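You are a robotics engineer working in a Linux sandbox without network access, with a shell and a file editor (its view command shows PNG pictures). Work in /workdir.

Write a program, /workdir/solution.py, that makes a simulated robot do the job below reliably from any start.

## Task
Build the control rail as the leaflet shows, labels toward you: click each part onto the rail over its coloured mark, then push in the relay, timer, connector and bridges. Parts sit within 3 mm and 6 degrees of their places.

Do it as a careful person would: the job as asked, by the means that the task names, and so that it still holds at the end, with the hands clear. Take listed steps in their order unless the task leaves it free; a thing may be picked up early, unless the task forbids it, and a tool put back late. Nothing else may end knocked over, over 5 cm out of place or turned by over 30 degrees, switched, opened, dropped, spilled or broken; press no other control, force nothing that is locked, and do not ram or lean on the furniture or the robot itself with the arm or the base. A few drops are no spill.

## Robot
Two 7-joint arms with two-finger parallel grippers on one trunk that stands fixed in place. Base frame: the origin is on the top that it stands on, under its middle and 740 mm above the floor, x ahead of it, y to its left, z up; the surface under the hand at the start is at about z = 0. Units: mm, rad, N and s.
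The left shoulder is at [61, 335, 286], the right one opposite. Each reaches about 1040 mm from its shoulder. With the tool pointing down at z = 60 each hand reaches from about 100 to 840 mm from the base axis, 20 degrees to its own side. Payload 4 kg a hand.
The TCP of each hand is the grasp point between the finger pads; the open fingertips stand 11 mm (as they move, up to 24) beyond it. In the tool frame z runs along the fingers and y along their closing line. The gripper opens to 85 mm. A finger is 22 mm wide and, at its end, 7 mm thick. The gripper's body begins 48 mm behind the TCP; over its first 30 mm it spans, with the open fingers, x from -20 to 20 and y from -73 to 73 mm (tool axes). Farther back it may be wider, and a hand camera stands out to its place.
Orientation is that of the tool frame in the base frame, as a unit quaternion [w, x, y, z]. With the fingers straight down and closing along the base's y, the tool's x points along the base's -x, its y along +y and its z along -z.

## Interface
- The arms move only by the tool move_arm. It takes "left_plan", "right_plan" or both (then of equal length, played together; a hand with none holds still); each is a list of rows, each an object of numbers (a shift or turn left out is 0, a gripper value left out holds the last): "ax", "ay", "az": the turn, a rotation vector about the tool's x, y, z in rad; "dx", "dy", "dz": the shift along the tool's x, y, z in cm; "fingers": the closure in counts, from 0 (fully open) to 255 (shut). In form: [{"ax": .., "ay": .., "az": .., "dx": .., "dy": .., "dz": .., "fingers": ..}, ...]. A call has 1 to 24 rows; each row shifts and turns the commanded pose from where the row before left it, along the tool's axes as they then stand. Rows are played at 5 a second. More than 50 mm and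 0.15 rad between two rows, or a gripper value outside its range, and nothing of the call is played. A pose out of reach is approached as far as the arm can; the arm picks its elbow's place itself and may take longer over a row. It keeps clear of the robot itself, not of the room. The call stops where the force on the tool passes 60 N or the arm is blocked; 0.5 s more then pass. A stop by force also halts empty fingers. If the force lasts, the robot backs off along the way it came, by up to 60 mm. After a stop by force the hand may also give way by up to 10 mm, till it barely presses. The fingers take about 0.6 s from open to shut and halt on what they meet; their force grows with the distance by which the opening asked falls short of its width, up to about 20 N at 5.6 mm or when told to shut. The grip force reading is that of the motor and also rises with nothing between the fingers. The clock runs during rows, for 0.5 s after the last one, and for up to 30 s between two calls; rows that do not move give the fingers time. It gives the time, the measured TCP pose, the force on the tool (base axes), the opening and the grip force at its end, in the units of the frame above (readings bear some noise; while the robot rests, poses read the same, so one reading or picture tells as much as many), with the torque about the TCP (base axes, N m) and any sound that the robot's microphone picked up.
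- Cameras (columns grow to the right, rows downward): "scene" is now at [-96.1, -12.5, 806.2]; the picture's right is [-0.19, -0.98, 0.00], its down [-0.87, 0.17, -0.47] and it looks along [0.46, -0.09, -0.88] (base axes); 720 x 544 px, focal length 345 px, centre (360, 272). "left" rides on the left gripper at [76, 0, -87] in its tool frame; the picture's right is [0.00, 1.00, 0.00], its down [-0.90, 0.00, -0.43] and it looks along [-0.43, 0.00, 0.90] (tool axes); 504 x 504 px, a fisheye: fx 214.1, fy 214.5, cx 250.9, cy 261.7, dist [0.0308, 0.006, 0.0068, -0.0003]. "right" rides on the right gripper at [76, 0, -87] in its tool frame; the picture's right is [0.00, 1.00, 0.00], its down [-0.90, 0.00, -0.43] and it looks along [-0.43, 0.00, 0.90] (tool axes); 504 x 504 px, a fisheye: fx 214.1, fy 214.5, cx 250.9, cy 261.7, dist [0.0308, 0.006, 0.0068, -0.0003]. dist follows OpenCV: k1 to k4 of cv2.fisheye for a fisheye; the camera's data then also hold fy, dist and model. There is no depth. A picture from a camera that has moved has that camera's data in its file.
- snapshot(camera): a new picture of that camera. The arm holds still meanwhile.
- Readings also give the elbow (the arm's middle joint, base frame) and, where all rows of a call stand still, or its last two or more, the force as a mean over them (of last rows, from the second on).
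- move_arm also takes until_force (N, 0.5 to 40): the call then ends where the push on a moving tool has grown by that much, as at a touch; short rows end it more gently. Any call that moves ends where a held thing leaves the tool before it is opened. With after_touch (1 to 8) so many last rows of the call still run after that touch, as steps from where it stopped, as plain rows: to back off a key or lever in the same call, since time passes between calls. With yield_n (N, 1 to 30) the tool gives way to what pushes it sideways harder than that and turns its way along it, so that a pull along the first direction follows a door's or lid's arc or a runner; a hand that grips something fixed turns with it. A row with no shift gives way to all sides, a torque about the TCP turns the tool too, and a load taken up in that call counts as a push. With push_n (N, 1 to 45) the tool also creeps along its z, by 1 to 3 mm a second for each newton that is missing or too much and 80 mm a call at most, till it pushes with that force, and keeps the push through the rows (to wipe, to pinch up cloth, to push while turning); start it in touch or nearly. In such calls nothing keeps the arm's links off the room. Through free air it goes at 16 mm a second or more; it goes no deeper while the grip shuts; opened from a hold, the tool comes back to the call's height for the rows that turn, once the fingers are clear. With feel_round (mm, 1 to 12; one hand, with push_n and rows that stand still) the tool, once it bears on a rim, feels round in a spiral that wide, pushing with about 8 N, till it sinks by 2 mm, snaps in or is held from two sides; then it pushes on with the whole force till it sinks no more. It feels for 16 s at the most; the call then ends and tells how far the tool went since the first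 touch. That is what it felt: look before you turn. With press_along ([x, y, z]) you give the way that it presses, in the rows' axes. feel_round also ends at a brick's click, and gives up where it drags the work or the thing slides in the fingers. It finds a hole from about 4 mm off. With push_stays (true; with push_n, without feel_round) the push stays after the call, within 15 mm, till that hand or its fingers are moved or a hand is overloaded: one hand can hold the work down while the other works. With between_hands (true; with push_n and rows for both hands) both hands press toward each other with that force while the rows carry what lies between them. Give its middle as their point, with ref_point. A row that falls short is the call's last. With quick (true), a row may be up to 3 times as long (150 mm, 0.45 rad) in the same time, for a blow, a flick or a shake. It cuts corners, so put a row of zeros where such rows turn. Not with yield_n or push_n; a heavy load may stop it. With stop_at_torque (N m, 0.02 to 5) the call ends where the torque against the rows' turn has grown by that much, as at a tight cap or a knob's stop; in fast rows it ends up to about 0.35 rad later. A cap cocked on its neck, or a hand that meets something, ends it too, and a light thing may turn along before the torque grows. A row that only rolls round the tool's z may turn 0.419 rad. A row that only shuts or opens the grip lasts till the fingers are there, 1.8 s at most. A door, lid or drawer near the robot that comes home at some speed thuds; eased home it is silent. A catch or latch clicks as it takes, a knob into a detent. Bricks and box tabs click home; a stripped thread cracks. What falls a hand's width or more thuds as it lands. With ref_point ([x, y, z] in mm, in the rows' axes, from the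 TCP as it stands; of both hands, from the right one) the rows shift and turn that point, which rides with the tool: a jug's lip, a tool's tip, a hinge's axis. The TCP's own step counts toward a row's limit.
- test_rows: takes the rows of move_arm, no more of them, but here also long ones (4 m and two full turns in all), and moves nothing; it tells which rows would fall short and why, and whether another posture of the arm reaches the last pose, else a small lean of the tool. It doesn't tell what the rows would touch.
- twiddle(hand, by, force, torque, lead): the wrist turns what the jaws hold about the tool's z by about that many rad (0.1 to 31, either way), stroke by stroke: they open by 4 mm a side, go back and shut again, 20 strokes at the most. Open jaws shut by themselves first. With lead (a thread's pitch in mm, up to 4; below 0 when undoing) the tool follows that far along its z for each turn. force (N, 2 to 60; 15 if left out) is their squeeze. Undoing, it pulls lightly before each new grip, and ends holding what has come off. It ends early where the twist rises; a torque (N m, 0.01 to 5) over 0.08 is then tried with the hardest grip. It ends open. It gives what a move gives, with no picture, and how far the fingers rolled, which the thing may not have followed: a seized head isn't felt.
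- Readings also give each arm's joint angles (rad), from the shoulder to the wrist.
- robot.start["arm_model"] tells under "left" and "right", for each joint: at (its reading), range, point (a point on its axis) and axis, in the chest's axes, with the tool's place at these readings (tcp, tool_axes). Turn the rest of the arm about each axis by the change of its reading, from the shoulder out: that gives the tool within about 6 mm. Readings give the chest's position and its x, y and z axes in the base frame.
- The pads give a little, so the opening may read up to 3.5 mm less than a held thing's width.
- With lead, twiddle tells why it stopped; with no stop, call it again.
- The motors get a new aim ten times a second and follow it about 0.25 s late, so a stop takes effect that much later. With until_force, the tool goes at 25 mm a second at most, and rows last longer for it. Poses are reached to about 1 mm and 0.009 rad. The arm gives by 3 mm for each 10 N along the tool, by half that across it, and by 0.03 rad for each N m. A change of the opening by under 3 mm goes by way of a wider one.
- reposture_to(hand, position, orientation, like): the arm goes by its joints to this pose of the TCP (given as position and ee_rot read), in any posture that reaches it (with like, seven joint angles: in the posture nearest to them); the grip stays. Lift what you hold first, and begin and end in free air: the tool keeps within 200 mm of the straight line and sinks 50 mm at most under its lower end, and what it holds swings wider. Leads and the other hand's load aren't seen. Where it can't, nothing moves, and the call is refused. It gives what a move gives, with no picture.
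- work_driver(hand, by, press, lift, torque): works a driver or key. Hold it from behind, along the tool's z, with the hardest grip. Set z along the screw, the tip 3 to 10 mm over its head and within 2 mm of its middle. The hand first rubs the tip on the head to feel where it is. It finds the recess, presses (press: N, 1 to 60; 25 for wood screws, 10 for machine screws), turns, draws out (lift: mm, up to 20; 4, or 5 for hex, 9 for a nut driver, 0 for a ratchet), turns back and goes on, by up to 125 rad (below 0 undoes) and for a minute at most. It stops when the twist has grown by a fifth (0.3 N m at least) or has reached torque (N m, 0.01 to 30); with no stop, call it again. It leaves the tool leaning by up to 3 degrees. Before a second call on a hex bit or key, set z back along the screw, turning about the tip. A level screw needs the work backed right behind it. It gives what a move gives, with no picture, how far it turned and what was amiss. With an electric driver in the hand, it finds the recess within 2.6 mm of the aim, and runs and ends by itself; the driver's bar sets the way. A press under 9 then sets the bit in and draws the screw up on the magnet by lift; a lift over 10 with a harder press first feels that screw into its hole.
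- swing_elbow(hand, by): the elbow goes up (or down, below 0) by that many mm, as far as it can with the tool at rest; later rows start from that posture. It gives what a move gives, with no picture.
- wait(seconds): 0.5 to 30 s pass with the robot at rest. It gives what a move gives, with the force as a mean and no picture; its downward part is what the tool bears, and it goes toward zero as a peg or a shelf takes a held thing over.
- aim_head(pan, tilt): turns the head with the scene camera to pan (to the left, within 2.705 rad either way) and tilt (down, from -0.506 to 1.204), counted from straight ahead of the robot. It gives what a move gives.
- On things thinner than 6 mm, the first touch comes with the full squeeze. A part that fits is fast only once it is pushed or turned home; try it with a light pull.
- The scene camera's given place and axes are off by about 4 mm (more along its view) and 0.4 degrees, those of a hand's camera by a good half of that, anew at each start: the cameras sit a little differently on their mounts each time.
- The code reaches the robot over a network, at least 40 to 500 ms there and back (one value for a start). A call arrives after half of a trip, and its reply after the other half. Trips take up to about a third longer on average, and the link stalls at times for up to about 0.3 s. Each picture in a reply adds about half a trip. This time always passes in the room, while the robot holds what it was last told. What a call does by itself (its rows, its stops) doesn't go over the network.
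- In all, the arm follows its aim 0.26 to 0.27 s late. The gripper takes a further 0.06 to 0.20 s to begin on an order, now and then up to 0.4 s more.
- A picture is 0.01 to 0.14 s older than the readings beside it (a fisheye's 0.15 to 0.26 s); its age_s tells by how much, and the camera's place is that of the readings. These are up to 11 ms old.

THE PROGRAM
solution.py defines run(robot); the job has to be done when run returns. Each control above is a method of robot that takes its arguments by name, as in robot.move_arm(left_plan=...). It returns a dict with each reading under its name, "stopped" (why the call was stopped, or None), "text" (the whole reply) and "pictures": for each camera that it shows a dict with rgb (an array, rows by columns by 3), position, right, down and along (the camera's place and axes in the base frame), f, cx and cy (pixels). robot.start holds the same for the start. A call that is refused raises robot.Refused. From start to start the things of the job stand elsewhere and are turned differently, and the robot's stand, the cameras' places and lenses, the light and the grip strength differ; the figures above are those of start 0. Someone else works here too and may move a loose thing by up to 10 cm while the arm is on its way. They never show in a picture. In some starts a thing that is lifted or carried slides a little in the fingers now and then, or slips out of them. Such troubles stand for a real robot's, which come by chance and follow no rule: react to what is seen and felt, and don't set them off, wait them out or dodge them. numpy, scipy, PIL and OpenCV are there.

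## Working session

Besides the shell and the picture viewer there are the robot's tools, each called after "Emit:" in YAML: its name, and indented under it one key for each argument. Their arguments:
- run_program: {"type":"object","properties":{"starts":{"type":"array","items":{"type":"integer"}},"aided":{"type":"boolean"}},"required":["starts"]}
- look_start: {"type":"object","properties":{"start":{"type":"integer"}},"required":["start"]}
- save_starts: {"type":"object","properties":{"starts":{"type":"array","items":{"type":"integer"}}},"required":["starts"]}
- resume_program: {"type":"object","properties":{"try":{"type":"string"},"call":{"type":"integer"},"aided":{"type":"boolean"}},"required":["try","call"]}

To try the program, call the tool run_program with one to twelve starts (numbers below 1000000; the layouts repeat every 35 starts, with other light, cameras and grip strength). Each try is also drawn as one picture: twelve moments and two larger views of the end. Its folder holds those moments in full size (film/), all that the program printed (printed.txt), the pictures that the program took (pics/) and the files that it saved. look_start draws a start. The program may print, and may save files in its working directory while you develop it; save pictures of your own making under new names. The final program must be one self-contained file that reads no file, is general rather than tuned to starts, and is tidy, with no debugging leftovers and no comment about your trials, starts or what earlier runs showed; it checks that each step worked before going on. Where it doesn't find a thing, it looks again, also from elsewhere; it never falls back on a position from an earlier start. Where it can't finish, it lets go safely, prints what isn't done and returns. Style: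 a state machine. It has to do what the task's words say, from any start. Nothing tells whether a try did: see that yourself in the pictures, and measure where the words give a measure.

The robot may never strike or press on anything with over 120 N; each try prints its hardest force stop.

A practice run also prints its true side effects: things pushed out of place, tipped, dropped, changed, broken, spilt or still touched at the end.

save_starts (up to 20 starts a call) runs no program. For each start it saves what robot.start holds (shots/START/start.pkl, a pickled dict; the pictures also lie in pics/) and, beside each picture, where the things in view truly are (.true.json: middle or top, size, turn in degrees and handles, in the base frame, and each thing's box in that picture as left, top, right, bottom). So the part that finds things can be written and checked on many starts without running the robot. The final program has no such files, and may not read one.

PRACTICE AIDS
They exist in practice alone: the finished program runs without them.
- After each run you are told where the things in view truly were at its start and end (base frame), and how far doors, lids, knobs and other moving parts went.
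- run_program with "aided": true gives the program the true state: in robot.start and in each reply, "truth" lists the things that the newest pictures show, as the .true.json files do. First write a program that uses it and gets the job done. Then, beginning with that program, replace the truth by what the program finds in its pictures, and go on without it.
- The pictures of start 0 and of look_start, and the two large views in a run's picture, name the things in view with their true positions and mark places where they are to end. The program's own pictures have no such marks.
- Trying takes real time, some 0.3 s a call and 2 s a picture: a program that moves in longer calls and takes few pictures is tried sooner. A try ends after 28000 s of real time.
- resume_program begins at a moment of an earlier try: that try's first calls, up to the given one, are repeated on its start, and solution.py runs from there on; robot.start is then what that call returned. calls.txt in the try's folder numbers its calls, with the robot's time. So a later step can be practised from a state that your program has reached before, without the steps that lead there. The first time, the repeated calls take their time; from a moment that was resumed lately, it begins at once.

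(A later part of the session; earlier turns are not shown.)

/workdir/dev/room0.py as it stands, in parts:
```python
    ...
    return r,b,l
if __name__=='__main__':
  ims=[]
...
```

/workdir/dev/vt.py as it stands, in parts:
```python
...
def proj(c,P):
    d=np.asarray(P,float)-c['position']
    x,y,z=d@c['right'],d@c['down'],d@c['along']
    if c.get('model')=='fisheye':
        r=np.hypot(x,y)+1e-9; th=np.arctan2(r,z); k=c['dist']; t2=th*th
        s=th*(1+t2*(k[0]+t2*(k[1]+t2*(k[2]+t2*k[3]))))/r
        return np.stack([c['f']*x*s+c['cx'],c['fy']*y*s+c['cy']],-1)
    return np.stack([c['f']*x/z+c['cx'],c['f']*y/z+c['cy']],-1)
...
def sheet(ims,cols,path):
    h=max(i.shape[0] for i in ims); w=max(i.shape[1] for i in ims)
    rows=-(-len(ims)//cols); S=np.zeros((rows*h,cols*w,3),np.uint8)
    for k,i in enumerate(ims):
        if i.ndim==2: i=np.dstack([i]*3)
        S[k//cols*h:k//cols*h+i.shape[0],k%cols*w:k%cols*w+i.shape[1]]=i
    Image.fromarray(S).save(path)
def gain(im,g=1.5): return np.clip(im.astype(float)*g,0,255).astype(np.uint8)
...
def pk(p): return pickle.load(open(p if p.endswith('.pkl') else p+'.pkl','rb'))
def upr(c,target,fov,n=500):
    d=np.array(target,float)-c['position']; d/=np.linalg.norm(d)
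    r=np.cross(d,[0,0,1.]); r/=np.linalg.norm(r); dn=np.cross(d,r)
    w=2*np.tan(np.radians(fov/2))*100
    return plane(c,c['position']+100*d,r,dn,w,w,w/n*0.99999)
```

View /workdir/v/a.png

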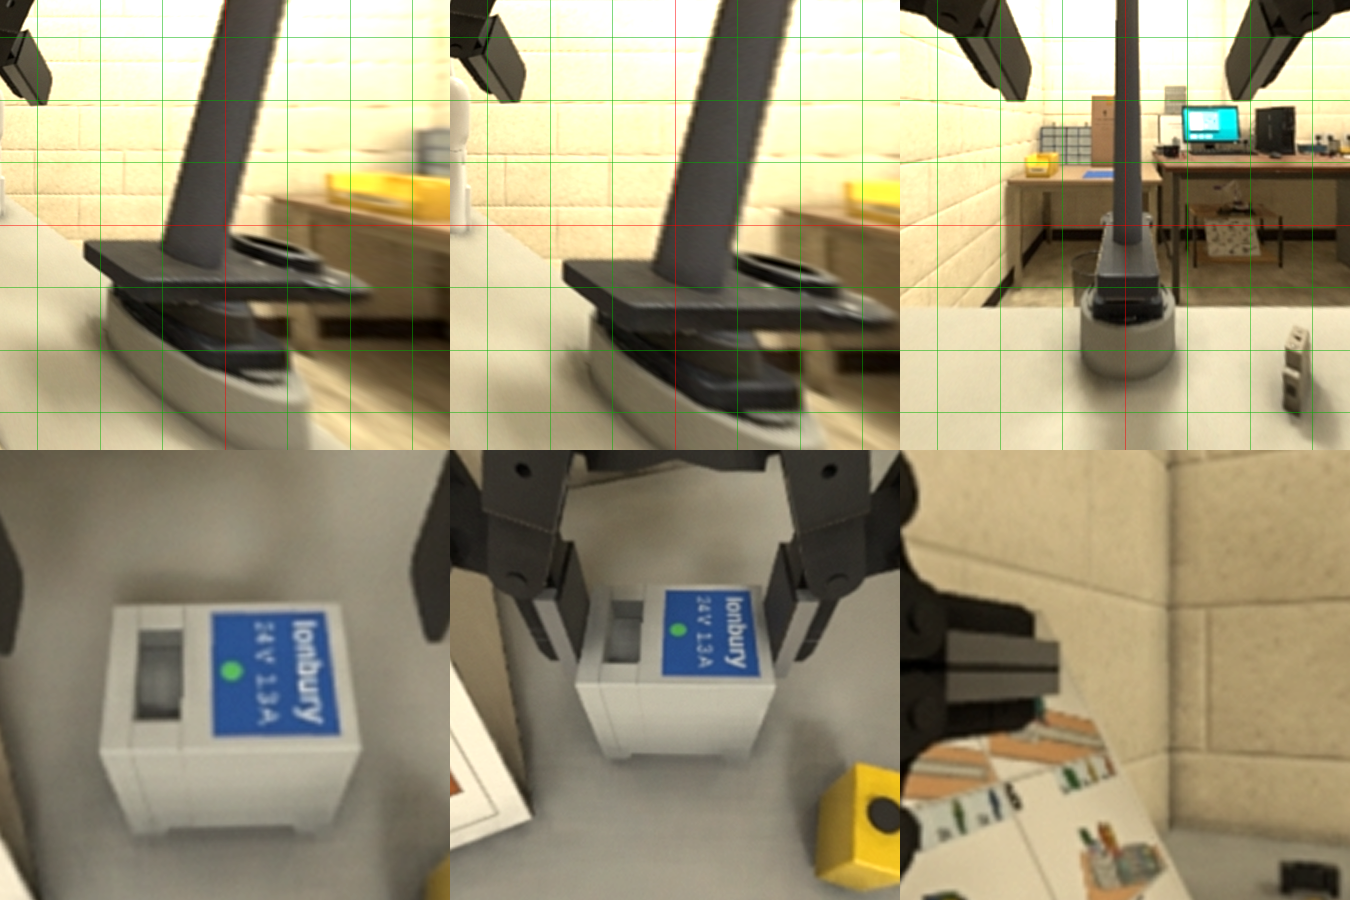

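```bash
mkdir -p /workdir/src && cd /workdir/src && cat > a_geometry.py <<'E'
"""Builds the control rail: finds the parts, clicks them onto the rail and plugs in the rest.

Lengths are in mm and angles in degrees, but for the joints (rad). A pose is a 4 x 4 matrix.
A part's own frame has its origin under its middle, x along the rail, y to its back and z up.
"""
import itertools
import math

import cv2
import numpy as np
from scipy.optimize import least_squares
from scipy.spatial.transform import Rotation

cv2.setNumThreads(1)
inv = np.linalg.inv
UP = np.array([0., 0., 1.])


# ------------------------------------------------------------------------------------ geometry

def rot(axis, degrees):
    """Rotation matrices about the axis 'x', 'y' or 'z', for one angle or an array of them."""
    angle = np.radians(degrees)
    k = 'xyz'.index(axis)
    i, j = (k + 1) % 3, (k + 2) % 3
    R = np.zeros(np.shape(angle) + (3, 3))
    R[..., k, k] = 1
    R[..., i, i] = R[..., j, j] = np.cos(angle)
    R[..., j, i] = np.sin(angle)
    R[..., i, j] = -np.sin(angle)
    return R


def pose(position=(0, 0, 0), R=np.eye(3)):
    T = np.eye(4)
    T[:3, :3], T[:3, 3] = R, position
    return T


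def nudge(step):
    """The pose for a shift and a rotation vector (degrees), given as six numbers."""
    return pose(step[:3], Rotation.from_rotvec(np.radians(step[3:6])).as_matrix())


def raised(T, height):
    return pose(UP * height) @ T


def placed(T, points):
    return np.asarray(points, float) @ T[:3, :3].T + T[:3, 3]


def local(T, points):
    return (np.asarray(points, float) - T[:3, 3]) @ T[:3, :3]


def length(v):
    return np.sqrt(np.einsum('...i,...i', v, v))


def unit(v):
    return v / (length(v)[..., None] + 1e-9)


def angle_of(R):
    return math.degrees(math.acos(np.clip((np.trace(R[:3, :3]) - 1) / 2, -1, 1)))


def lean_of(direction):
    """Angle between a unit vector and straight up."""
    return math.degrees(math.acos(np.clip(direction[2], -1, 1)))


def heading(direction):
    return math.degrees(math.atan2(direction[1], direction[0]))


def facing_down(position, yaw, pitch=0):
    """A tool pose; its camera lies opposite to the heading yaw, toward which pitch lifts the fingers."""
    return pose(position, rot('z', yaw) @ rot('y', 180 - pitch))


def grid(xs, ys, z=0.):
    X, Y = np.meshgrid(xs, ys, indexing='ij')
    return np.stack([X, Y, np.full(X.shape, float(z))], -1)


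def spaced(a, b, step):
    """Evenly spaced points between a and b, the ends left out."""
    a, b = np.asarray(a, float), np.asarray(b, float)
    n = max(1, round(float(np.linalg.norm(b - a)) / step))
    return a + np.multiply.outer((np.arange(n) + .5) / n, b - a)


def box(x, y, z0, z1):
    """A box from two heights and its extent in x and y: a width about 0, or a pair of limits."""
    x, y = [(-v / 2, v / 2) if np.isscalar(v) else v for v in (x, y)]
    return (x[0], y[0], z0), (x[1], y[1], z1)


def outline(x, y, z):
    """The four sides of a level rectangle."""
    (x0, y0, _), (x1, y1, _) = box(x, y, z, z)
    corners = [(x0, y0, z), (x1, y0, z), (x1, y1, z), (x0, y1, z)]
    return list(zip(corners, corners[1:] + corners[:1]))


class Shape:
    """A union of boxes with printed lines on it, and sample points on its edges and faces."""

    def __init__(self, boxes, lines=(), step=3.):
        self.lo, self.hi = np.array(boxes, float).transpose(1, 0, 2)
        self.bounds = np.array([self.lo.min(0), self.hi.max(0)])
        self.middle, self.size = self.bounds.mean(0), np.ptp(self.bounds, axis=0)
        self.radius = float(length(self.size)) / 2
        self.corners = np.array([c for lo, hi in boxes for c in itertools.product(*zip(lo, hi))], float)
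        if step:
            self._sample(lines, step)

    def _sample(self, lines, step):
        points, tangents, skin, normals = [], [], [], []
        for lo, hi in zip(self.lo, self.hi):
            for k in range(3):
                along, u, v = np.roll(np.eye(3), -k, 0)
                span = hi - lo
                around = .1 * np.array([u + v, u - v, v - u, -u - v])
                for i, j in itertools.product((0, 1), repeat=2):
                    a = lo + span * (i * u + j * v)
                    p = spaced(a, a + span * along, step)
                    p = p[(self.distance(p[:, None] + around) < 0).sum(1) % 2 == 1]
                    points += list(p)
                    tangents += [along] * len(p)
                for i, normal in enumerate((-along, along)):
                    a = lo + span * along * i
                    p = spaced(a, a + span * u, 2 * step)[:, None] + spaced(0 * a, span * v, 2 * step)
                    p = p.reshape(-1, 3)
                    p = p[self.distance(p + .1 * normal) > 0]
                    skin += list(p)
                    normals += [normal] * len(p)
        for a, b in lines:
            p = spaced(a, b, step)
            points += list(p)
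            tangents += [unit(np.subtract(b, a, dtype=float))] * len(p)
        self.points, self.tangents = np.array(points), np.array(tangents)
        self.skin, self.normals = np.array(skin), np.array(normals)

    def distance(self, points):
        """Signed distance of points, given in the shape's frame."""
        p = points[..., None, :]
        d = np.maximum(self.lo - p, p - self.hi)
        return (length(np.maximum(d, 0)) + np.minimum(d.max(-1), 0)).min(-1)

    def hides(self, eye, points, margin):
        """Which lines of sight pass through the boxes, grown by a margin."""
        d = 1 / (eye - points + 1e-7)[:, None]
        a = (self.lo - margin - points[:, None]) * d
        b = (self.hi + margin - points[:, None]) * d
        enter, leave = np.minimum(a, b).max(-1), np.maximum(a, b).min(-1)
        return ((enter < leave) & (leave > 0) & (enter < 1)).any(1)


class Thing:
    """A shape at a pose."""

    def __init__(self, shape, T=np.eye(4)):
        self.shape, self.pose = shape, T

    @property
    def middle(self):
        return placed(self.pose, self.shape.middle)

    @property
    def corners(self):
        return placed(self.pose, self.shape.corners)

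    def distance(self, points):
        return self.shape.distance(local(self.pose, points))

    def hides(self, eye, points, margin=.5):
        """Which points it hides from the eye."""
        hidden = np.zeros(len(points), bool)
        near = sight_distance(self.middle[None], eye, points)[:, 0] < self.shape.radius + margin
        if near.any():
            hidden[near] = self.shape.hides(local(self.pose, eye), local(self.pose, points[near]), margin)
        return hidden


class Balls:
    """A body made of spheres."""

    def __init__(self, centres, radii):
        self.centres = np.asarray(centres, float)
        self.radii = np.broadcast_to(np.asarray(radii, float), self.centres.shape[:-1])

    def distance(self, points):
        squares = (points ** 2).sum(-1)[..., None] - 2 * points @ self.centres.T + (self.centres ** 2).sum(1)
        return (np.sqrt(np.maximum(squares, 0)) - self.radii).min(-1)

    def hides(self, eye, points, margin=4.):
        return (sight_distance(self.centres, eye, points) < self.radii + margin).any(1)


def sight_distance(centres, eye, points):
    """How near each line from a point to the eye comes to each centre."""
    rays, to = points - eye, centres - eye
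    dots, squares = rays @ to.T, (rays ** 2).sum(1)[:, None] + 1e-9
    t = np.clip(dots / squares, 0, 1)
    return np.sqrt(np.maximum((to ** 2).sum(1) - 2 * t * dots + t * t * squares, 0))
E
cat > c_gripper.py <<'E'


# ------------------------------------------------------------------------------------- gripper

PAD_WIDTH = 22.
CAMERA = np.array([76., 0., -87.])


def tip_reach(gap):
    """How far the fingertips stand beyond the TCP at an opening."""
    return math.sqrt(57.3 ** 2 - (gap / 2 - 5.3) ** 2) - 32.7


def closure(gap):
    return int(np.clip((85.2 - gap) / .334, 0, 255))


def finger_links(gap):
    """One finger's links as (spheres' centres, radius), in the tool frame."""
    y, tip = gap / 2, tip_reach(gap)
    knuckle, root = np.array([y + 7.5, tip - 44.5]), np.array([13.2, -77.5])
    elbow = np.array([y + 25.5, tip - 51])
    swing = math.atan2(*(knuckle - root)[::-1]) - .87
    crank = np.array([30.6, -83.5]) + 31.7 * np.array([math.cos(swing - .12), math.sin(swing - .12)])

    def link(a, b, xs, n):
        return np.array([(x, *p) for x in xs for p in np.linspace(a, b, n)])

    pad = [(x, y + dy, tip - dz) for dy in (0, 7.5) for dz in (0, 4, 9, 15, 22, 30, 38)
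           for x in np.linspace(-11, 11, 7 if dz == 0 else 3)]
    return [(np.array(pad), 0.), (link((y + 9.5, tip - 10), (y + 9.5, tip - 28), (-3.5, 3.5), 4), 4.),
            (link((y + 10, tip - 32), elbow, (-6.5, 6.5), 4), 7.), (link(knuckle, root, (-12, 0, 12), 7), 7.5),
            (link(elbow, crank, (-7, 7), 5), 8.)]


PALM = [(np.array([(x, y, -86.) for x in (-18, 18) for y in (-24, 0, 24)]), 20.),
        (np.array([(0, 0, -118.)]), 42.)]
CAMERA_HOUSING = [(np.array([(78, 0, -103.), (56, 0, -122.)]), 24.),
                  (np.array([(58, y, -158.) for y in (-26, 0, 26)]), 23.)]


def hand_pieces(gap):
    links = finger_links(gap)
    return links + [(p * (1, -1, 1), r) for p, r in links] + PALM


def hand_balls(gap):
    """The gripper with its camera, in the tool frame."""
    pieces = hand_pieces(gap) + CAMERA_HOUSING
    return Balls(np.concatenate([p for p, _ in pieces]), np.concatenate([[r] * len(p) for p, r in pieces]))
E
cat > d_view.py <<'E'


# ------------------------------------------------------------------------------------ pictures

def sample(image, pixels):
    """The image's values at sub-pixel places; 0 outside of it."""
    flat = np.asarray(pixels, np.float32).reshape(-1, 2)
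    spare = -len(flat) % 256
    table = np.concatenate([flat, np.zeros((spare + 256 * (len(flat) == 0), 2), np.float32)]).reshape(-1, 256, 2)
    values = cv2.remap(image, table, None, cv2.INTER_LINEAR).reshape((-1,) + image.shape[2:])
    return values[:len(flat)].reshape(np.shape(pixels)[:-1] + image.shape[2:])


class View:
    """A picture with its camera. A hand camera's view also knows its tool pose and its own fingers."""

    def __init__(self, picture, mount=np.eye(4), tool=None, gap=85., bodies=()):
        self.rgb = np.ascontiguousarray(picture['rgb'], np.uint8)
        axes = np.array([picture[k] for k in ('right', 'down', 'along')], float).T
        self.given = pose(picture['position'], Rotation.from_matrix(axes).as_matrix())
        self.pose = self.given @ mount
        self.focal = np.array([picture['f'], picture.get('fy', picture['f'])], float)
        self.centre = np.array([picture['cx'], picture['cy']], float)
        self.lens = picture['dist'] if picture.get('model') == 'fisheye' else None
        self.tool, self.gap, self.bodies = tool, gap, list(bodies)
        self.free = np.zeros(self.rgb.shape[:2], np.uint8)
        self.free[4:-4, 4:-4] = 1
        if tool is not None:
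            self._mask_hand()

    def _mask_hand(self):
        rows, columns = np.indices(self.free.shape)
        self.free[np.hypot(columns - self.centre[0], rows - self.centre[1]) > .48 * len(self.free)] = 0
        directions = unit(np.array([d for d in itertools.product((-1., 0., 1.), repeat=3) if any(d)]))
        for centres, radius in hand_pieces(self.gap):
            skin = (centres[:, None] + directions * (radius + 1.2)).reshape(-1, 3)
            hull = cv2.convexHull(self.project(placed(self.tool, skin)).round().astype(np.int32))
            cv2.fillConvexPoly(self.free, hull, 0)

    @property
    def eye(self):
        return self.pose[:3, 3]

    def project(self, points, T=None):
        p = local(self.pose if T is None else T, points)
        if self.lens is None:
            return p[..., :2] / np.maximum(p[..., 2:], 1e-3) * self.focal + self.centre
        r = length(p[..., :2]) + 1e-9
        angle = np.arctan2(r, p[..., 2])
        k, a2 = self.lens, angle * angle
        scale = angle * (1 + a2 * (k[0] + a2 * (k[1] + a2 * (k[2] + a2 * k[3])))) / r
        return p[..., :2] * scale[..., None] * self.focal + self.centre

    def shows(self, points, blockers=()):
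        """Which points are in the picture and not hidden."""
        seen = sample(self.free, self.project(points)) > 0
        for body in itertools.chain(self.bodies, blockers):
            if seen.any():
                seen[seen] = ~body.hides(self.eye, points[seen])
        return seen

    def edges_of(self, shape, T, blockers=()):
        """The shape's edge samples that can be seen: their numbers, pixels and normals in the picture."""
        index = np.flatnonzero(~shape.hides(local(T, self.eye), shape.points, -.12))
        index = index[self.shows(placed(T, shape.points[index]), blockers)]
        points = placed(T, shape.points[index])
        pixels = self.project(points)
        along = self.project(points + shape.tangents[index] @ T[:3, :3].T) - pixels
        keep = length(along) * length(points - self.eye) > .25 * self.focal[0]
        return index[keep], pixels[keep], unit(along[keep])[:, ::-1] * (1, -1)

    def steps(self, pixels, normals, reach):
        """Colour steps along each normal: their offsets in pixels and their strengths, 0 to 1."""
        offsets = np.arange(-reach - 1.5, reach + 1.6, .5)
        line = pixels[:, None] + normals[:, None] * offsets[:, None]
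        aside = (normals[:, ::-1] * (1, -1))[:, None]
        image = self.rgb.astype(np.float32)
        profile = sum(sample(image, line + s * aside) for s in (-1, 0, 1)) / 3
        slope = length(profile[:, 3:] - profile[:, :-3]) / (length(profile[:, 3:] + profile[:, :-3]) / 2 + 50)
        offsets = (offsets[3:] + offsets[:-3]) / 2
        before, here, after = slope[:, :-2], slope[:, 1:-1], slope[:, 2:]
        peak = (here > before) & (here >= after)
        shift = np.where(peak, .25 * (before - after) / np.minimum(before - 2 * here + after, -1e-6), 0)
        strength = np.maximum(here - .012, 0)
        return offsets[1:-1] + shift, peak * strength / (strength + .035)


ON_PLANE = np.eye(6)[[0, 1, 5]]
ANY_WAY = np.eye(6)


def match(offsets, strengths, expected, spread):
    """For each edge sample: the offset of the step that it most likely belongs to, and how sure that is."""
    weights = strengths ** 2 * np.exp(-.5 * ((offsets - expected[:, None]) / spread) ** 2)
    total = weights.sum(1)
    return (weights * offsets).sum(1) / (total + 1e-9), total / (total + .12)


def fit(shape, T, views, blockers=(), freedom=ON_PLANE, reach=(5, 2.5), stiffness=.02):
    """Moves a shape until its edges lie on the pictures' edges. Gives the pose and its support, 0 to 1.

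    The rows of freedom are the allowed shifts and turns about the shape's middle, in base axes."""
    support = 0.
    for span in reach:
        middle = placed(T, shape.middle)
        slopes, offsets, strengths = [], [], []
        for view in views:
            index, pixels, normals = view.edges_of(shape, T, blockers)
            points = placed(T, shape.points[index])
            shift = ((view.project(points[:, None] + .1 * np.eye(3)) - pixels[:, None]) * normals[:, None]).sum(2) * 10
            slopes.append(np.c_[shift, np.radians(np.cross(points - middle, shift))] @ freedom.T)
            for store, found in zip((offsets, strengths), view.steps(pixels, normals, span)):
                store.append(found)
        J, offsets, strengths = map(np.concatenate, (slopes, offsets, strengths))
        if len(J) < 12:
            return T, 0.
        step = np.zeros(len(freedom))
        for spread in np.geomspace(span / 2, max(.55, span / 5), 7):
            target, weight = match(offsets, strengths, J @ step, spread)
            step = np.linalg.solve((J.T * weight) @ J + stiffness * np.eye(len(step)), (J.T * weight) @ target)
        T = pose(middle) @ nudge(step @ freedom) @ pose(-middle) @ T
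        near = np.exp(-.5 * ((offsets - (J @ step)[:, None]) / .7) ** 2)
        support = float((strengths * near).max(1).sum() / (len(J) + 10))
    return T, support
E
cat > ../dev/dv.py <<'E'
import sys,glob,pickle,json,os,time
import numpy as np
np.set_printoptions(precision=2,suppress=True,linewidth=170)
sys.path.insert(0,'/workdir/dev')
import vt
from vt import sheet,gain
for f in sorted(glob.glob('/workdir/src/[a-y]_*.py')): exec(compile(open(f).read(),f,'exec'),globals())
def oldview(p,mount=np.eye(4)):
    c=vt.pk(p if p[0]=='/' else '/workdir/runs/'+p); v=View(c,mount,pose(c['tcp'],c['R']),c['gap']); v.c=c; return v
def crop(v,P,w,n=420,g=1.5):
    k=n/w; o=v.project(np.array(P,float))-w/2; M=np.float32([[k,0,-o[0]*k],[0,k,-o[1]*k]])
    im=cv2.warpAffine(v.rgb,M,(n,n),flags=cv2.INTER_CUBIC); fr=cv2.warpAffine(v.free*255,M,(n,n))>127
    im=(255*np.clip(im/255.*g,0,1)**.8).astype(np.uint8); im[~fr,2]=np.minimum(im[~fr,2].astype(int)+50,255)
    return im,(lambda uv:(uv-o)*k)
def over(v,things,P=None,w=None,n=420,g=1.5,blockers=(),text=None,flip=True):
    if not isinstance(things,list): things=[things]
    if P is None: P=things[0].middle
    if w is None: w=2.5*things[0].shape.radius*v.focal[0]/length(P-v.eye)
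    im,f=crop(v,P,w,n,g)
    for k,t in enumerate(things):
        i,px,nn=v.edges_of(t.shape,t.pose,list(blockers)+[o for o in things if o is not t])
        for p in f(px): cv2.circle(im,tuple(int(x*16) for x in p),14,[(255,0,255),(0,255,255),(0,255,0)][k%3],-1,cv2.LINE_AA,4)
    if flip and v.lens is not None: im=np.ascontiguousarray(im[::-1,::-1])
    if text: cv2.putText(im,text,(3,14),0,.45,(255,255,0),1,cv2.LINE_AA)
    return im
E
cd ../dev; cat cal0.py | head -30; cat > /tmp/a.py <<'E'
exec(open('/workdir/dev/dv.py').read())
sys.path.insert(0,'/tmp'); from g import grid as gr
ims=[]
for n in ['grey','breaker','black','teal']:
  for k in ['top','held0','held1']:
    c=vt.pk('/workdir/runs/006_start0/%s_%s'%(n,k)); 
    t=c['tcp']+c['R'][:,2]*28
    if k=='top': t[2]=25
    ims.append(gain(vt.upr(c,t,36 if k!='top' else 26,330),1.6 if n!='black' else 3))
sheet(ims,6,'/workdir/v/a.png')
E
python3 /tmp/a.py
```

```text
from vt import *
from scipy.spatial.transform import Rotation as Rot
from scipy.optimize import least_squares
from scipy.ndimage import map_coordinates
import sys
run='../runs/005_start0/'
def finger_mask():
    m=np.zeros((504,504),np.uint8)
    cv2.fillPoly(m,[np.array([[0,504],[0,420],[50,400],[75,340],[115,325],[145,290],[185,290],[190,330],[175,350],[195,385],[305,385],[325,350],[312,330],[315,290],[360,290],[385,325],[425,340],[455,400],[504,420],[504,504]])],1)
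    yy,xx=np.mgrid[:504,:504]; m[np.hypot(xx-251,yy-261)>245]=1
    return m
FM=finger_mask()
# board frame: u along rail to the right (-y), v toward back (+x), origin: marks' left end
W=np.array([40,18,22,22]+[12]*8+[10.]); B0=np.stack([np.cumsum(W+.6)-W-.6,np.cumsum(W+.6)-.6],1).ravel()
def segs(g):
    b=g[:26]; hv=g[26]; u0,u1,v0,v1=g[27:31]
    S=[]
    for i in range(13):
        for s in(-1,1): S.append(([b[2*i]+2,s*hv],[b[2*i+1]-2,s*hv],'e'))
    for s in(-1,1):
        for u in (b[0],b[25]): S.append(([u,s*27],[u,s*38],'e'))
        for i in (2,3,4,8,10,12): S.append(([(b[2*i]+b[2*i-1])/2,s*27],[(b[2*i]+b[2*i-1])/2,s*38],'e'))
    return S
def pts(g):
    P=[];T=[]
    for a,b,_ in segs(g):
        a=np.array(a+[0.]);b=np.array(b+[0.])
        for t in np.linspace(0,1,4): P.append(a+(b-a)*t);T.append((b-a)/np.linalg.norm(b-a))
    return np.array(P),np.array(T)
def board(x):
```

View /workdir/v/a.png

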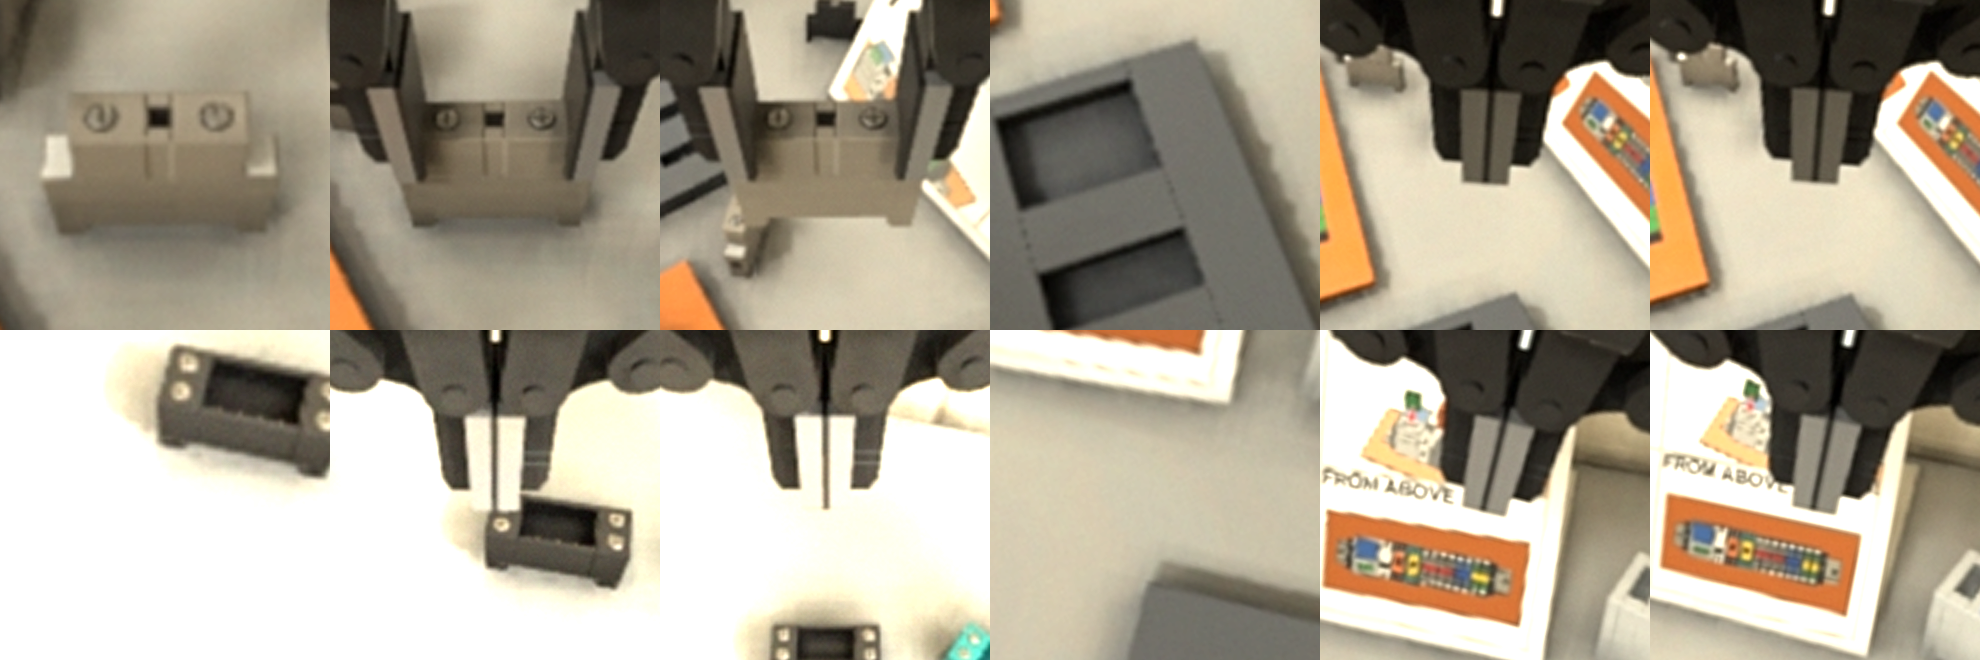

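```bash
cd /workdir/dev; cat > /tmp/a.py <<'E'
exec(open('/workdir/dev/dv.py').read())
sys.path.insert(0,'/tmp'); from g import grid as gr
for h in ('right','left'):
  for k in range(9):
    c=vt.pk('/workdir/runs/005_start0/cal_%s%d'%(h,k)); print(h,k,np.array(c['position']),np.array(c['along']),c.keys() if k==0 else '')
c=vt.pk('/workdir/runs/005_start0/cal_right0')
ims=[gr(gain(vt.top(c,310,-75,z,340,140,.3),1.5),340,140,.3,10) for z in (11.6,19.1)]
sheet(ims,1,'/workdir/v/a.png')
E
python3 /tmp/a.py
```

```text
right 0 [273.  -60.9 205.8] [ 0.43 -0.   -0.9 ] dict_keys(['position', 'right', 'down', 'along', 'f', 'cx', 'cy', 'fy', 'dist', 'model', 'age_s', 'rgb', 'tcp', 'R', 'gap', 'truth', 'hand', 'q'])
right 1 [ 263.7 -119.5  146.9] [ 0.43 -0.   -0.9 ] 
right 2 [264.4  -1.6 146.2] [ 0.43  0.   -0.9 ] 
right 3 [ 310.2 -105.4  156.5] [ 0.    0.43 -0.9 ] 
right 4 [271.8 -25.  156. ] [ 0.22 -0.38 -0.9 ] 
right 5 [270.7 -60.1 127.8] [ 0.83  0.   -0.56] 
right 6 [268.1 -61.4 179.6] [ 0.01 -0.   -1.  ] 
right 7 [254.1 -97.4 159.3] [ 0.43  0.38 -0.82] 
right 8 [254.6 -23.1 158.9] [ 0.43 -0.39 -0.82] 
left 0 [275.1 -59.5 205.9] [ 0.43 -0.   -0.9 ] dict_keys(['position', 'right', 'down', 'along', 'f', 'cx', 'cy', 'fy', 'dist', 'model', 'age_s', 'rgb', 'tcp', 'R', 'gap', 'truth', 'hand', 'q'])
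left 1 [ 264.4 -120.2  145.8] [ 0.43 -0.   -0.9 ] 
left 2 [264.4  -1.  146.6] [ 0.43 -0.   -0.9 ] 
left 3 [ 310.6 -106.3  156.2] [-0.    0.43 -0.9 ] 
left 4 [272.6 -24.3 155.8] [ 0.22 -0.37 -0.9 ] 
left 5 [270.9 -59.8 127. ] [ 0.83 -0.01 -0.56] 
left 6 [269.4 -60.3 180.3] [ 0.01  0.01 -1.  ] 
left 7 [255.7 -95.7 158.9] [ 0.42  0.38 -0.82] 
left 8 [255.2 -24.9 157.9] [ 0.43 -0.38 -0.82] 
```

View /workdir/v/a.png

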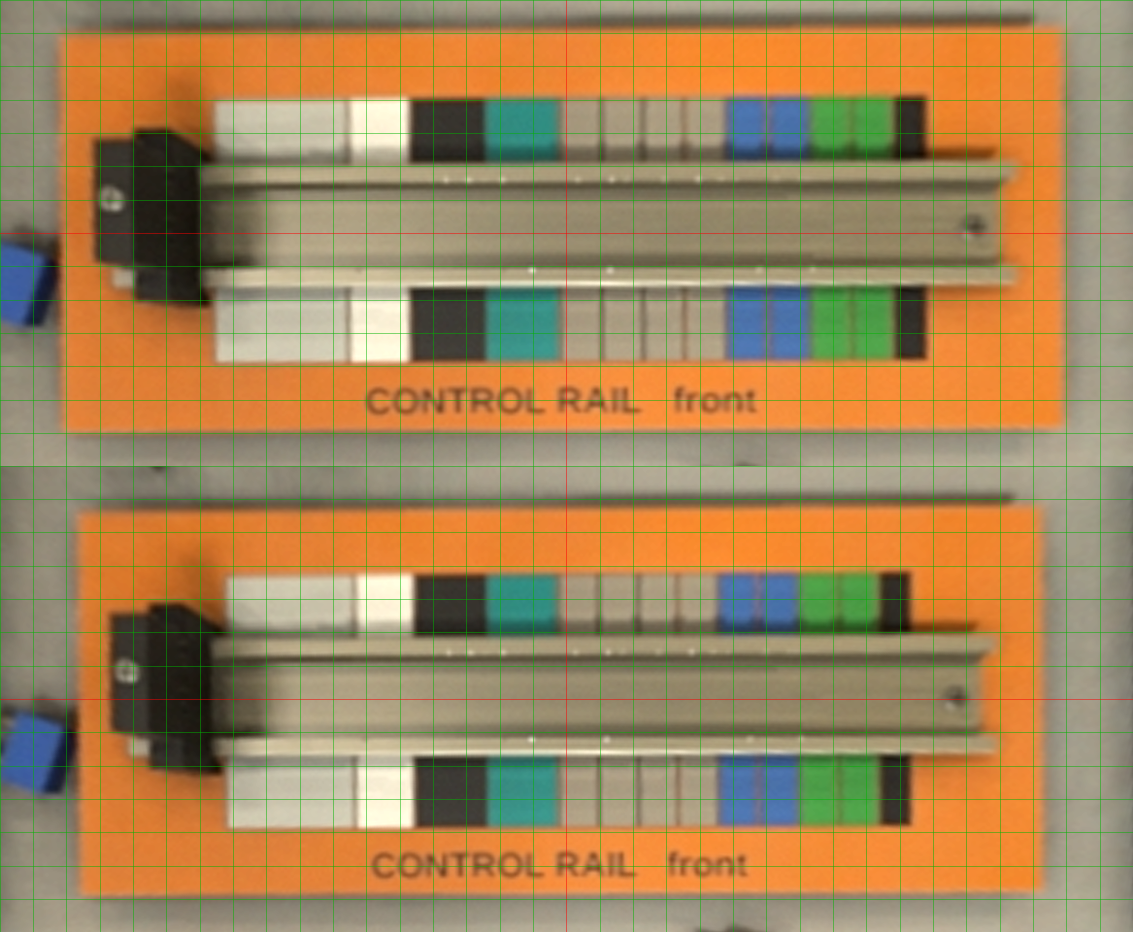

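```bash
cd /workdir/dev; cat > dims.py <<'E'
exec(open('/workdir/dev/dv.py').read())
def bundle(make,par,free,groups,cams,camfree=(),rounds=(5,3,2,2),freedom=ON_PLANE,zfree=False):
    """groups: list of [T,[ (view,camkey) ]]"""
    par=dict(par)
    for span in rounds:
        S=make(**par); D=[(make(**{**par,k:par[k]+1e-3}).points-S.points)/1e-3 for k in free]
        n=len(free)+6*len(camfree)+len(freedom)*len(groups); J=[];O=[];W=[]
        for gi,(T,vs) in enumerate(groups):
            for v,ck in vs:
                v.pose=v.given@cams[ck]
                i,px,nn=v.edges_of(S,T); P=placed(T,S.points[i])
                sh=((v.project(P[:,None]+.1*np.eye(3))-px[:,None])*nn[:,None]).sum(2)*10
                j=np.zeros((len(i),n))
                for k,d in enumerate(D): j[:,k]=((d[i]@T[:3,:3].T)*sh).sum(1)
                if ck in camfree:
                    o=len(free)+6*camfree.index(ck); R=v.pose[:3,:3]
                    j[:,o:o+6]=-np.c_[sh@R,np.radians(np.cross(P-v.eye,sh))@R]
                o=len(free)+6*len(camfree)+len(freedom)*gi
                j[:,o:o+len(freedom)]=np.c_[sh,np.radians(np.cross(P-T[:3,3],sh))]@freedom.T
                a,b=v.steps(px,nn,span); J.append(j);O.append(a);W.append(b)
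        J,O,W=map(np.concatenate,(J,O,W)); x=np.zeros(n)
        for sp in np.geomspace(span/2,max(.55,span/5),8):
            t,w=match(O,W,J@x,sp); H=(J.T*w)@J+.3*np.eye(n); x=np.linalg.solve(H,(J.T*w)@t)
        for k,f in enumerate(free): par[f]+=x[k]
        for k,c in enumerate(camfree): cams[c]=cams[c]@nudge(x[len(free)+6*k:][:6])
        for gi,g in enumerate(groups):
            o=len(free)+6*len(camfree)+len(freedom)*gi; m=g[0][:3,3]; g[0]=pose(m)@nudge(x[o:o+len(freedom)]@freedom)@pose(-m)@g[0]
    sd=np.sqrt(np.diag(np.linalg.inv(H)))*.4
    print('  '.join('%s=%.2f(%.2f)'%(k,par[k],sd[i]) for i,k in enumerate(free)),' rms %.2f w %.2f'%(np.sqrt((w*(t-J@x)**2).sum()/w.sum()),w.mean()))
    for g in groups: print('    at',g[0][:3,3],'%.1f'%heading(g[0][:3,0]))
    return par
def board(x0,x1,y,z,v,u,rx0,rx1,rw,rz,ri,sx,sz,sy,sh,sl):
    W=np.array([40,18,22,22]+[12]*8+[10.]); c=np.cumsum(W+.4)-W/2-.2-106.6; k=u/106.
    L=[]
    for i in range(13):
        for s in(-1,1): L.append(((k*(c[i]-W[i]/2+2),s*v,z),(k*(c[i]+W[i]/2-2),s*v,z)))
    for s in(-1,1):
        for e in [-106,106]+[c[i]-W[i]/2-.2 for i in(2,3,4,8,10,12)]: L.append(((e*k,s*21,z),(e*k,s*(v-1.5),z)))
    return Shape([box((x0,x1),y,0,z),box((rx0,rx1),(ri,rw),rz-1,rz),box((rx0,rx1),(-rw,-ri),rz-1,rz),box((sx-5,sx+5),sl,rz,sh),box((sx-5,sx+5),sy,sh,sz)],L,4)
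if __name__=='__main__':
    cams={'right':np.eye(4),'left':np.eye(4)}
    V=lambda h,ks:[(oldview('005_start0/cal_%s%d'%(h,k)),h) for k in ks]
    B=lambda x,y,a:pose([x,y,0],rot('z',a-90))
    G=[[B(310,-75.5,0),V('right',range(3))],[B(308.5,-75.5,.7),V('right',range(3,9))],[B(308.5,-75.5,.7),V('left',range(3))],[B(306,-75.5,1.8),V('left',range(3,9))]]
    p=dict(x0=-152.7,x1=147.3,y=120,z=12,v=39.5,u=106,rx0=-132.7,rx1=127.3,rw=17.5,rz=19.5,ri=12.5,sx=-111.8,sz=51.5,sy=30,sh=37,sl=46)
    bundle(board,p,[],G,cams,['right','left'],(8,6,4))
    p=bundle(board,p,[k for k in p if k not in('u',)],G,cams,['right','left'],(3,2,2,2))
    for h in cams: print(h,cams[h][:3,3],np.degrees(Rotation.from_matrix(cams[h][:3,:3]).as_rotvec()))
    pickle.dump(cams,open('/workdir/dev/cams0.pkl','wb'))
    S=board(**p); sheet([over(G[g][1][k][0],Thing(S,G[g][0]),n=700,w=400) for g,k in((0,1),(1,0))],2,'/workdir/v/a.png')
E
python3 dims.py
```

```text
  rms 0.39 w 0.83
    at [310.12 -75.29   0.  ] -89.9
    at [308.63 -75.49   0.  ] -89.3
    at [309.35 -74.98   0.  ] -89.4
    at [306.23 -75.58   0.  ] -88.2
x0=-152.44(0.04)  x1=146.71(0.04)  y=119.65(0.02)  z=11.75(0.03)  v=39.36(0.01)  rx0=-131.93(0.10)  rx1=126.79(0.08)  rw=17.69(0.01)  rz=19.36(0.03)  ri=12.37(0.01)  sx=-111.98(0.03)  sz=50.81(0.04)  sy=29.31(0.04)  sh=34.55(0.06)  sl=45.17(0.04)  rms 0.31 w 0.82
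    at [310.02 -75.31   0.  ] -89.9
    at [308.58 -75.48   0.  ] -89.3
    at [309.25 -75.03   0.  ] -89.4
    at [306.19 -75.57   0.  ] -88.2
right [-0.35 -1.1   0.3 ] [-0.05  0.2   0.24]
left [ 1.16 -1.6  -4.15] [-0.17  0.12  0.08]
```

View /workdir/v/a.png

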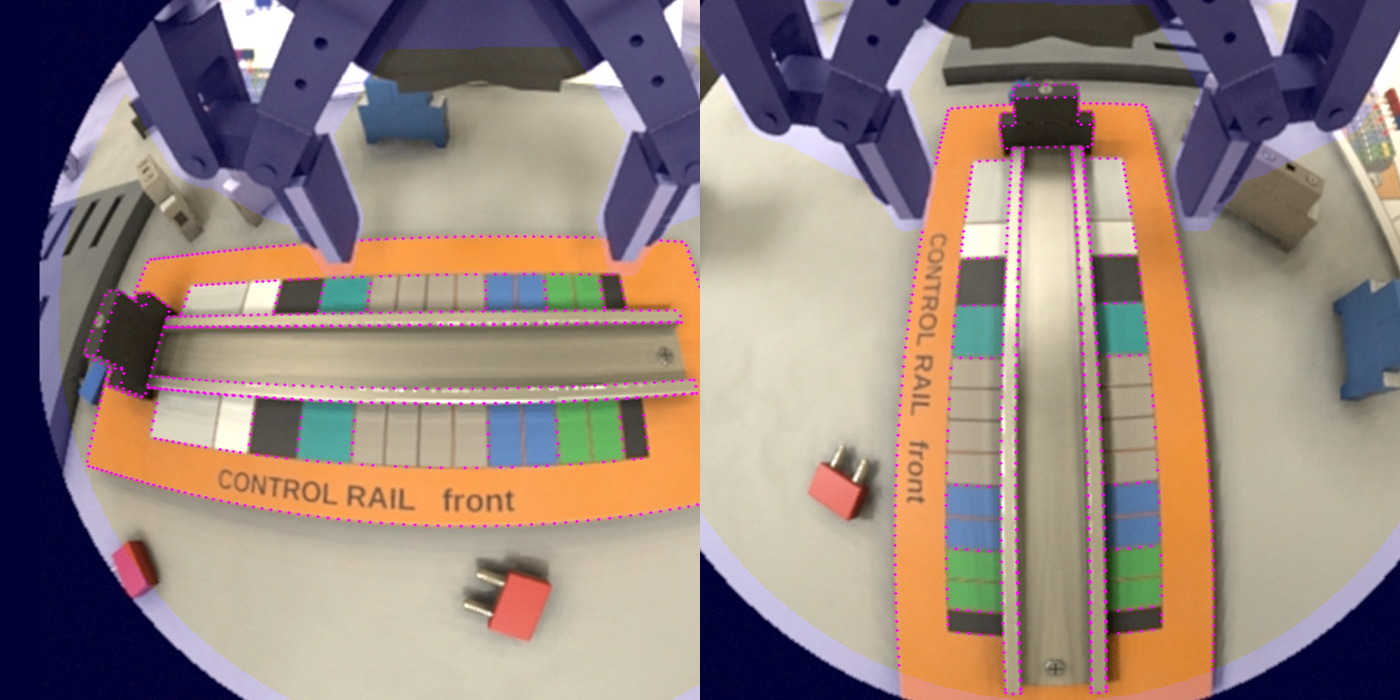

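```bash
cd /workdir/dev; python3 - <<'E'
s=open('../src/d_view.py').read()
s=s.replace("image = self.rgb.astype(np.float32)\n","image = LINEAR[self.rgb]\n").replace("/ 2 + 50)","/ 2 + FLOOR) / GAMMA")
s=s.replace("def sample(image","GAMMA = float(os.environ.get('GAMMA', 2.2))\nFLOOR = 255 * (60 / 255) ** GAMMA\nLINEAR = (255 * np.linspace(0, 1, 256) ** GAMMA).astype(np.float32)\n\n\ndef sample(image",1)
s=s.replace("""        slope = length(profile[:, 3:] - profile[:, :-3]) / (length(profile[:, 3:] + profile[:, :-3]) / 2 + FLOOR) / GAMMA
""","""        slope = length(profile[:, 3:] - profile[:, :-3])
        level = GAMMA * (length(profile[:, 4:-1] + profile[:, 1:-4]) / 2 + FLOOR)
""").replace("strength = np.maximum(here - .012, 0)","strength = np.maximum(here / level - .012, 0)")
open('../src/d_view.py','w').write(s)
s=open('../src/c_gripper.py').read()
s=s.replace("(np.array([(0, 0, -118.)]), 42.)]","(np.array([(x, y, -68.) for x in (-31, 31) for y in (-17, 0, 17)]), 7.), (np.array([(0, 0, -118.)]), 42.)]")
open('../src/c_gripper.py','w').write(s)
E
sed -i 's/v=39.5,u=106,/v=39.5,u=106.3,/' dims.py
for g in 1 1.6 2.2; do GAMMA=$g python3 dims.py | grep -v " at " | tail -3; done
```

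```text
x0=-152.56(0.04)  x1=146.84(0.04)  y=119.68(0.02)  z=11.50(0.03)  v=39.49(0.01)  rx0=-131.97(0.10)  rx1=127.02(0.08)  rw=17.61(0.01)  rz=19.16(0.03)  ri=12.48(0.01)  sx=-112.04(0.03)  sz=50.83(0.04)  sy=29.56(0.04)  sh=34.62(0.06)  sl=45.60(0.05)  rms 0.30 w 0.82
right [-0.41 -1.19  0.26] [-0.05  0.21  0.24]
left [ 1.09 -1.69 -4.2 ] [-0.18  0.14  0.08]
x0=-152.59(0.04)  x1=146.79(0.04)  y=119.56(0.02)  z=11.50(0.03)  v=39.63(0.01)  rx0=-131.99(0.10)  rx1=127.09(0.08)  rw=17.53(0.01)  rz=19.17(0.03)  ri=12.54(0.01)  sx=-112.03(0.03)  sz=50.98(0.04)  sy=29.69(0.04)  sh=34.79(0.06)  sl=45.89(0.05)  rms 0.32 w 0.81
right [-0.44 -1.18  0.26] [-0.04  0.22  0.25]
left [ 1.04 -1.68 -4.2 ] [-0.17  0.15  0.08]
x0=-152.66(0.04)  x1=146.66(0.04)  y=119.43(0.03)  z=11.43(0.03)  v=39.80(0.01)  rx0=-132.11(0.10)  rx1=127.20(0.08)  rw=17.46(0.01)  rz=19.20(0.03)  ri=12.59(0.01)  sx=-112.06(0.03)  sz=51.15(0.04)  sy=29.79(0.04)  sh=35.00(0.06)  sl=46.09(0.05)  rms 0.33 w 0.80
right [-0.42 -1.16  0.26] [-0.03  0.21  0.25]
left [ 1.09 -1.68 -4.19] [-0.17  0.14  0.09]
```

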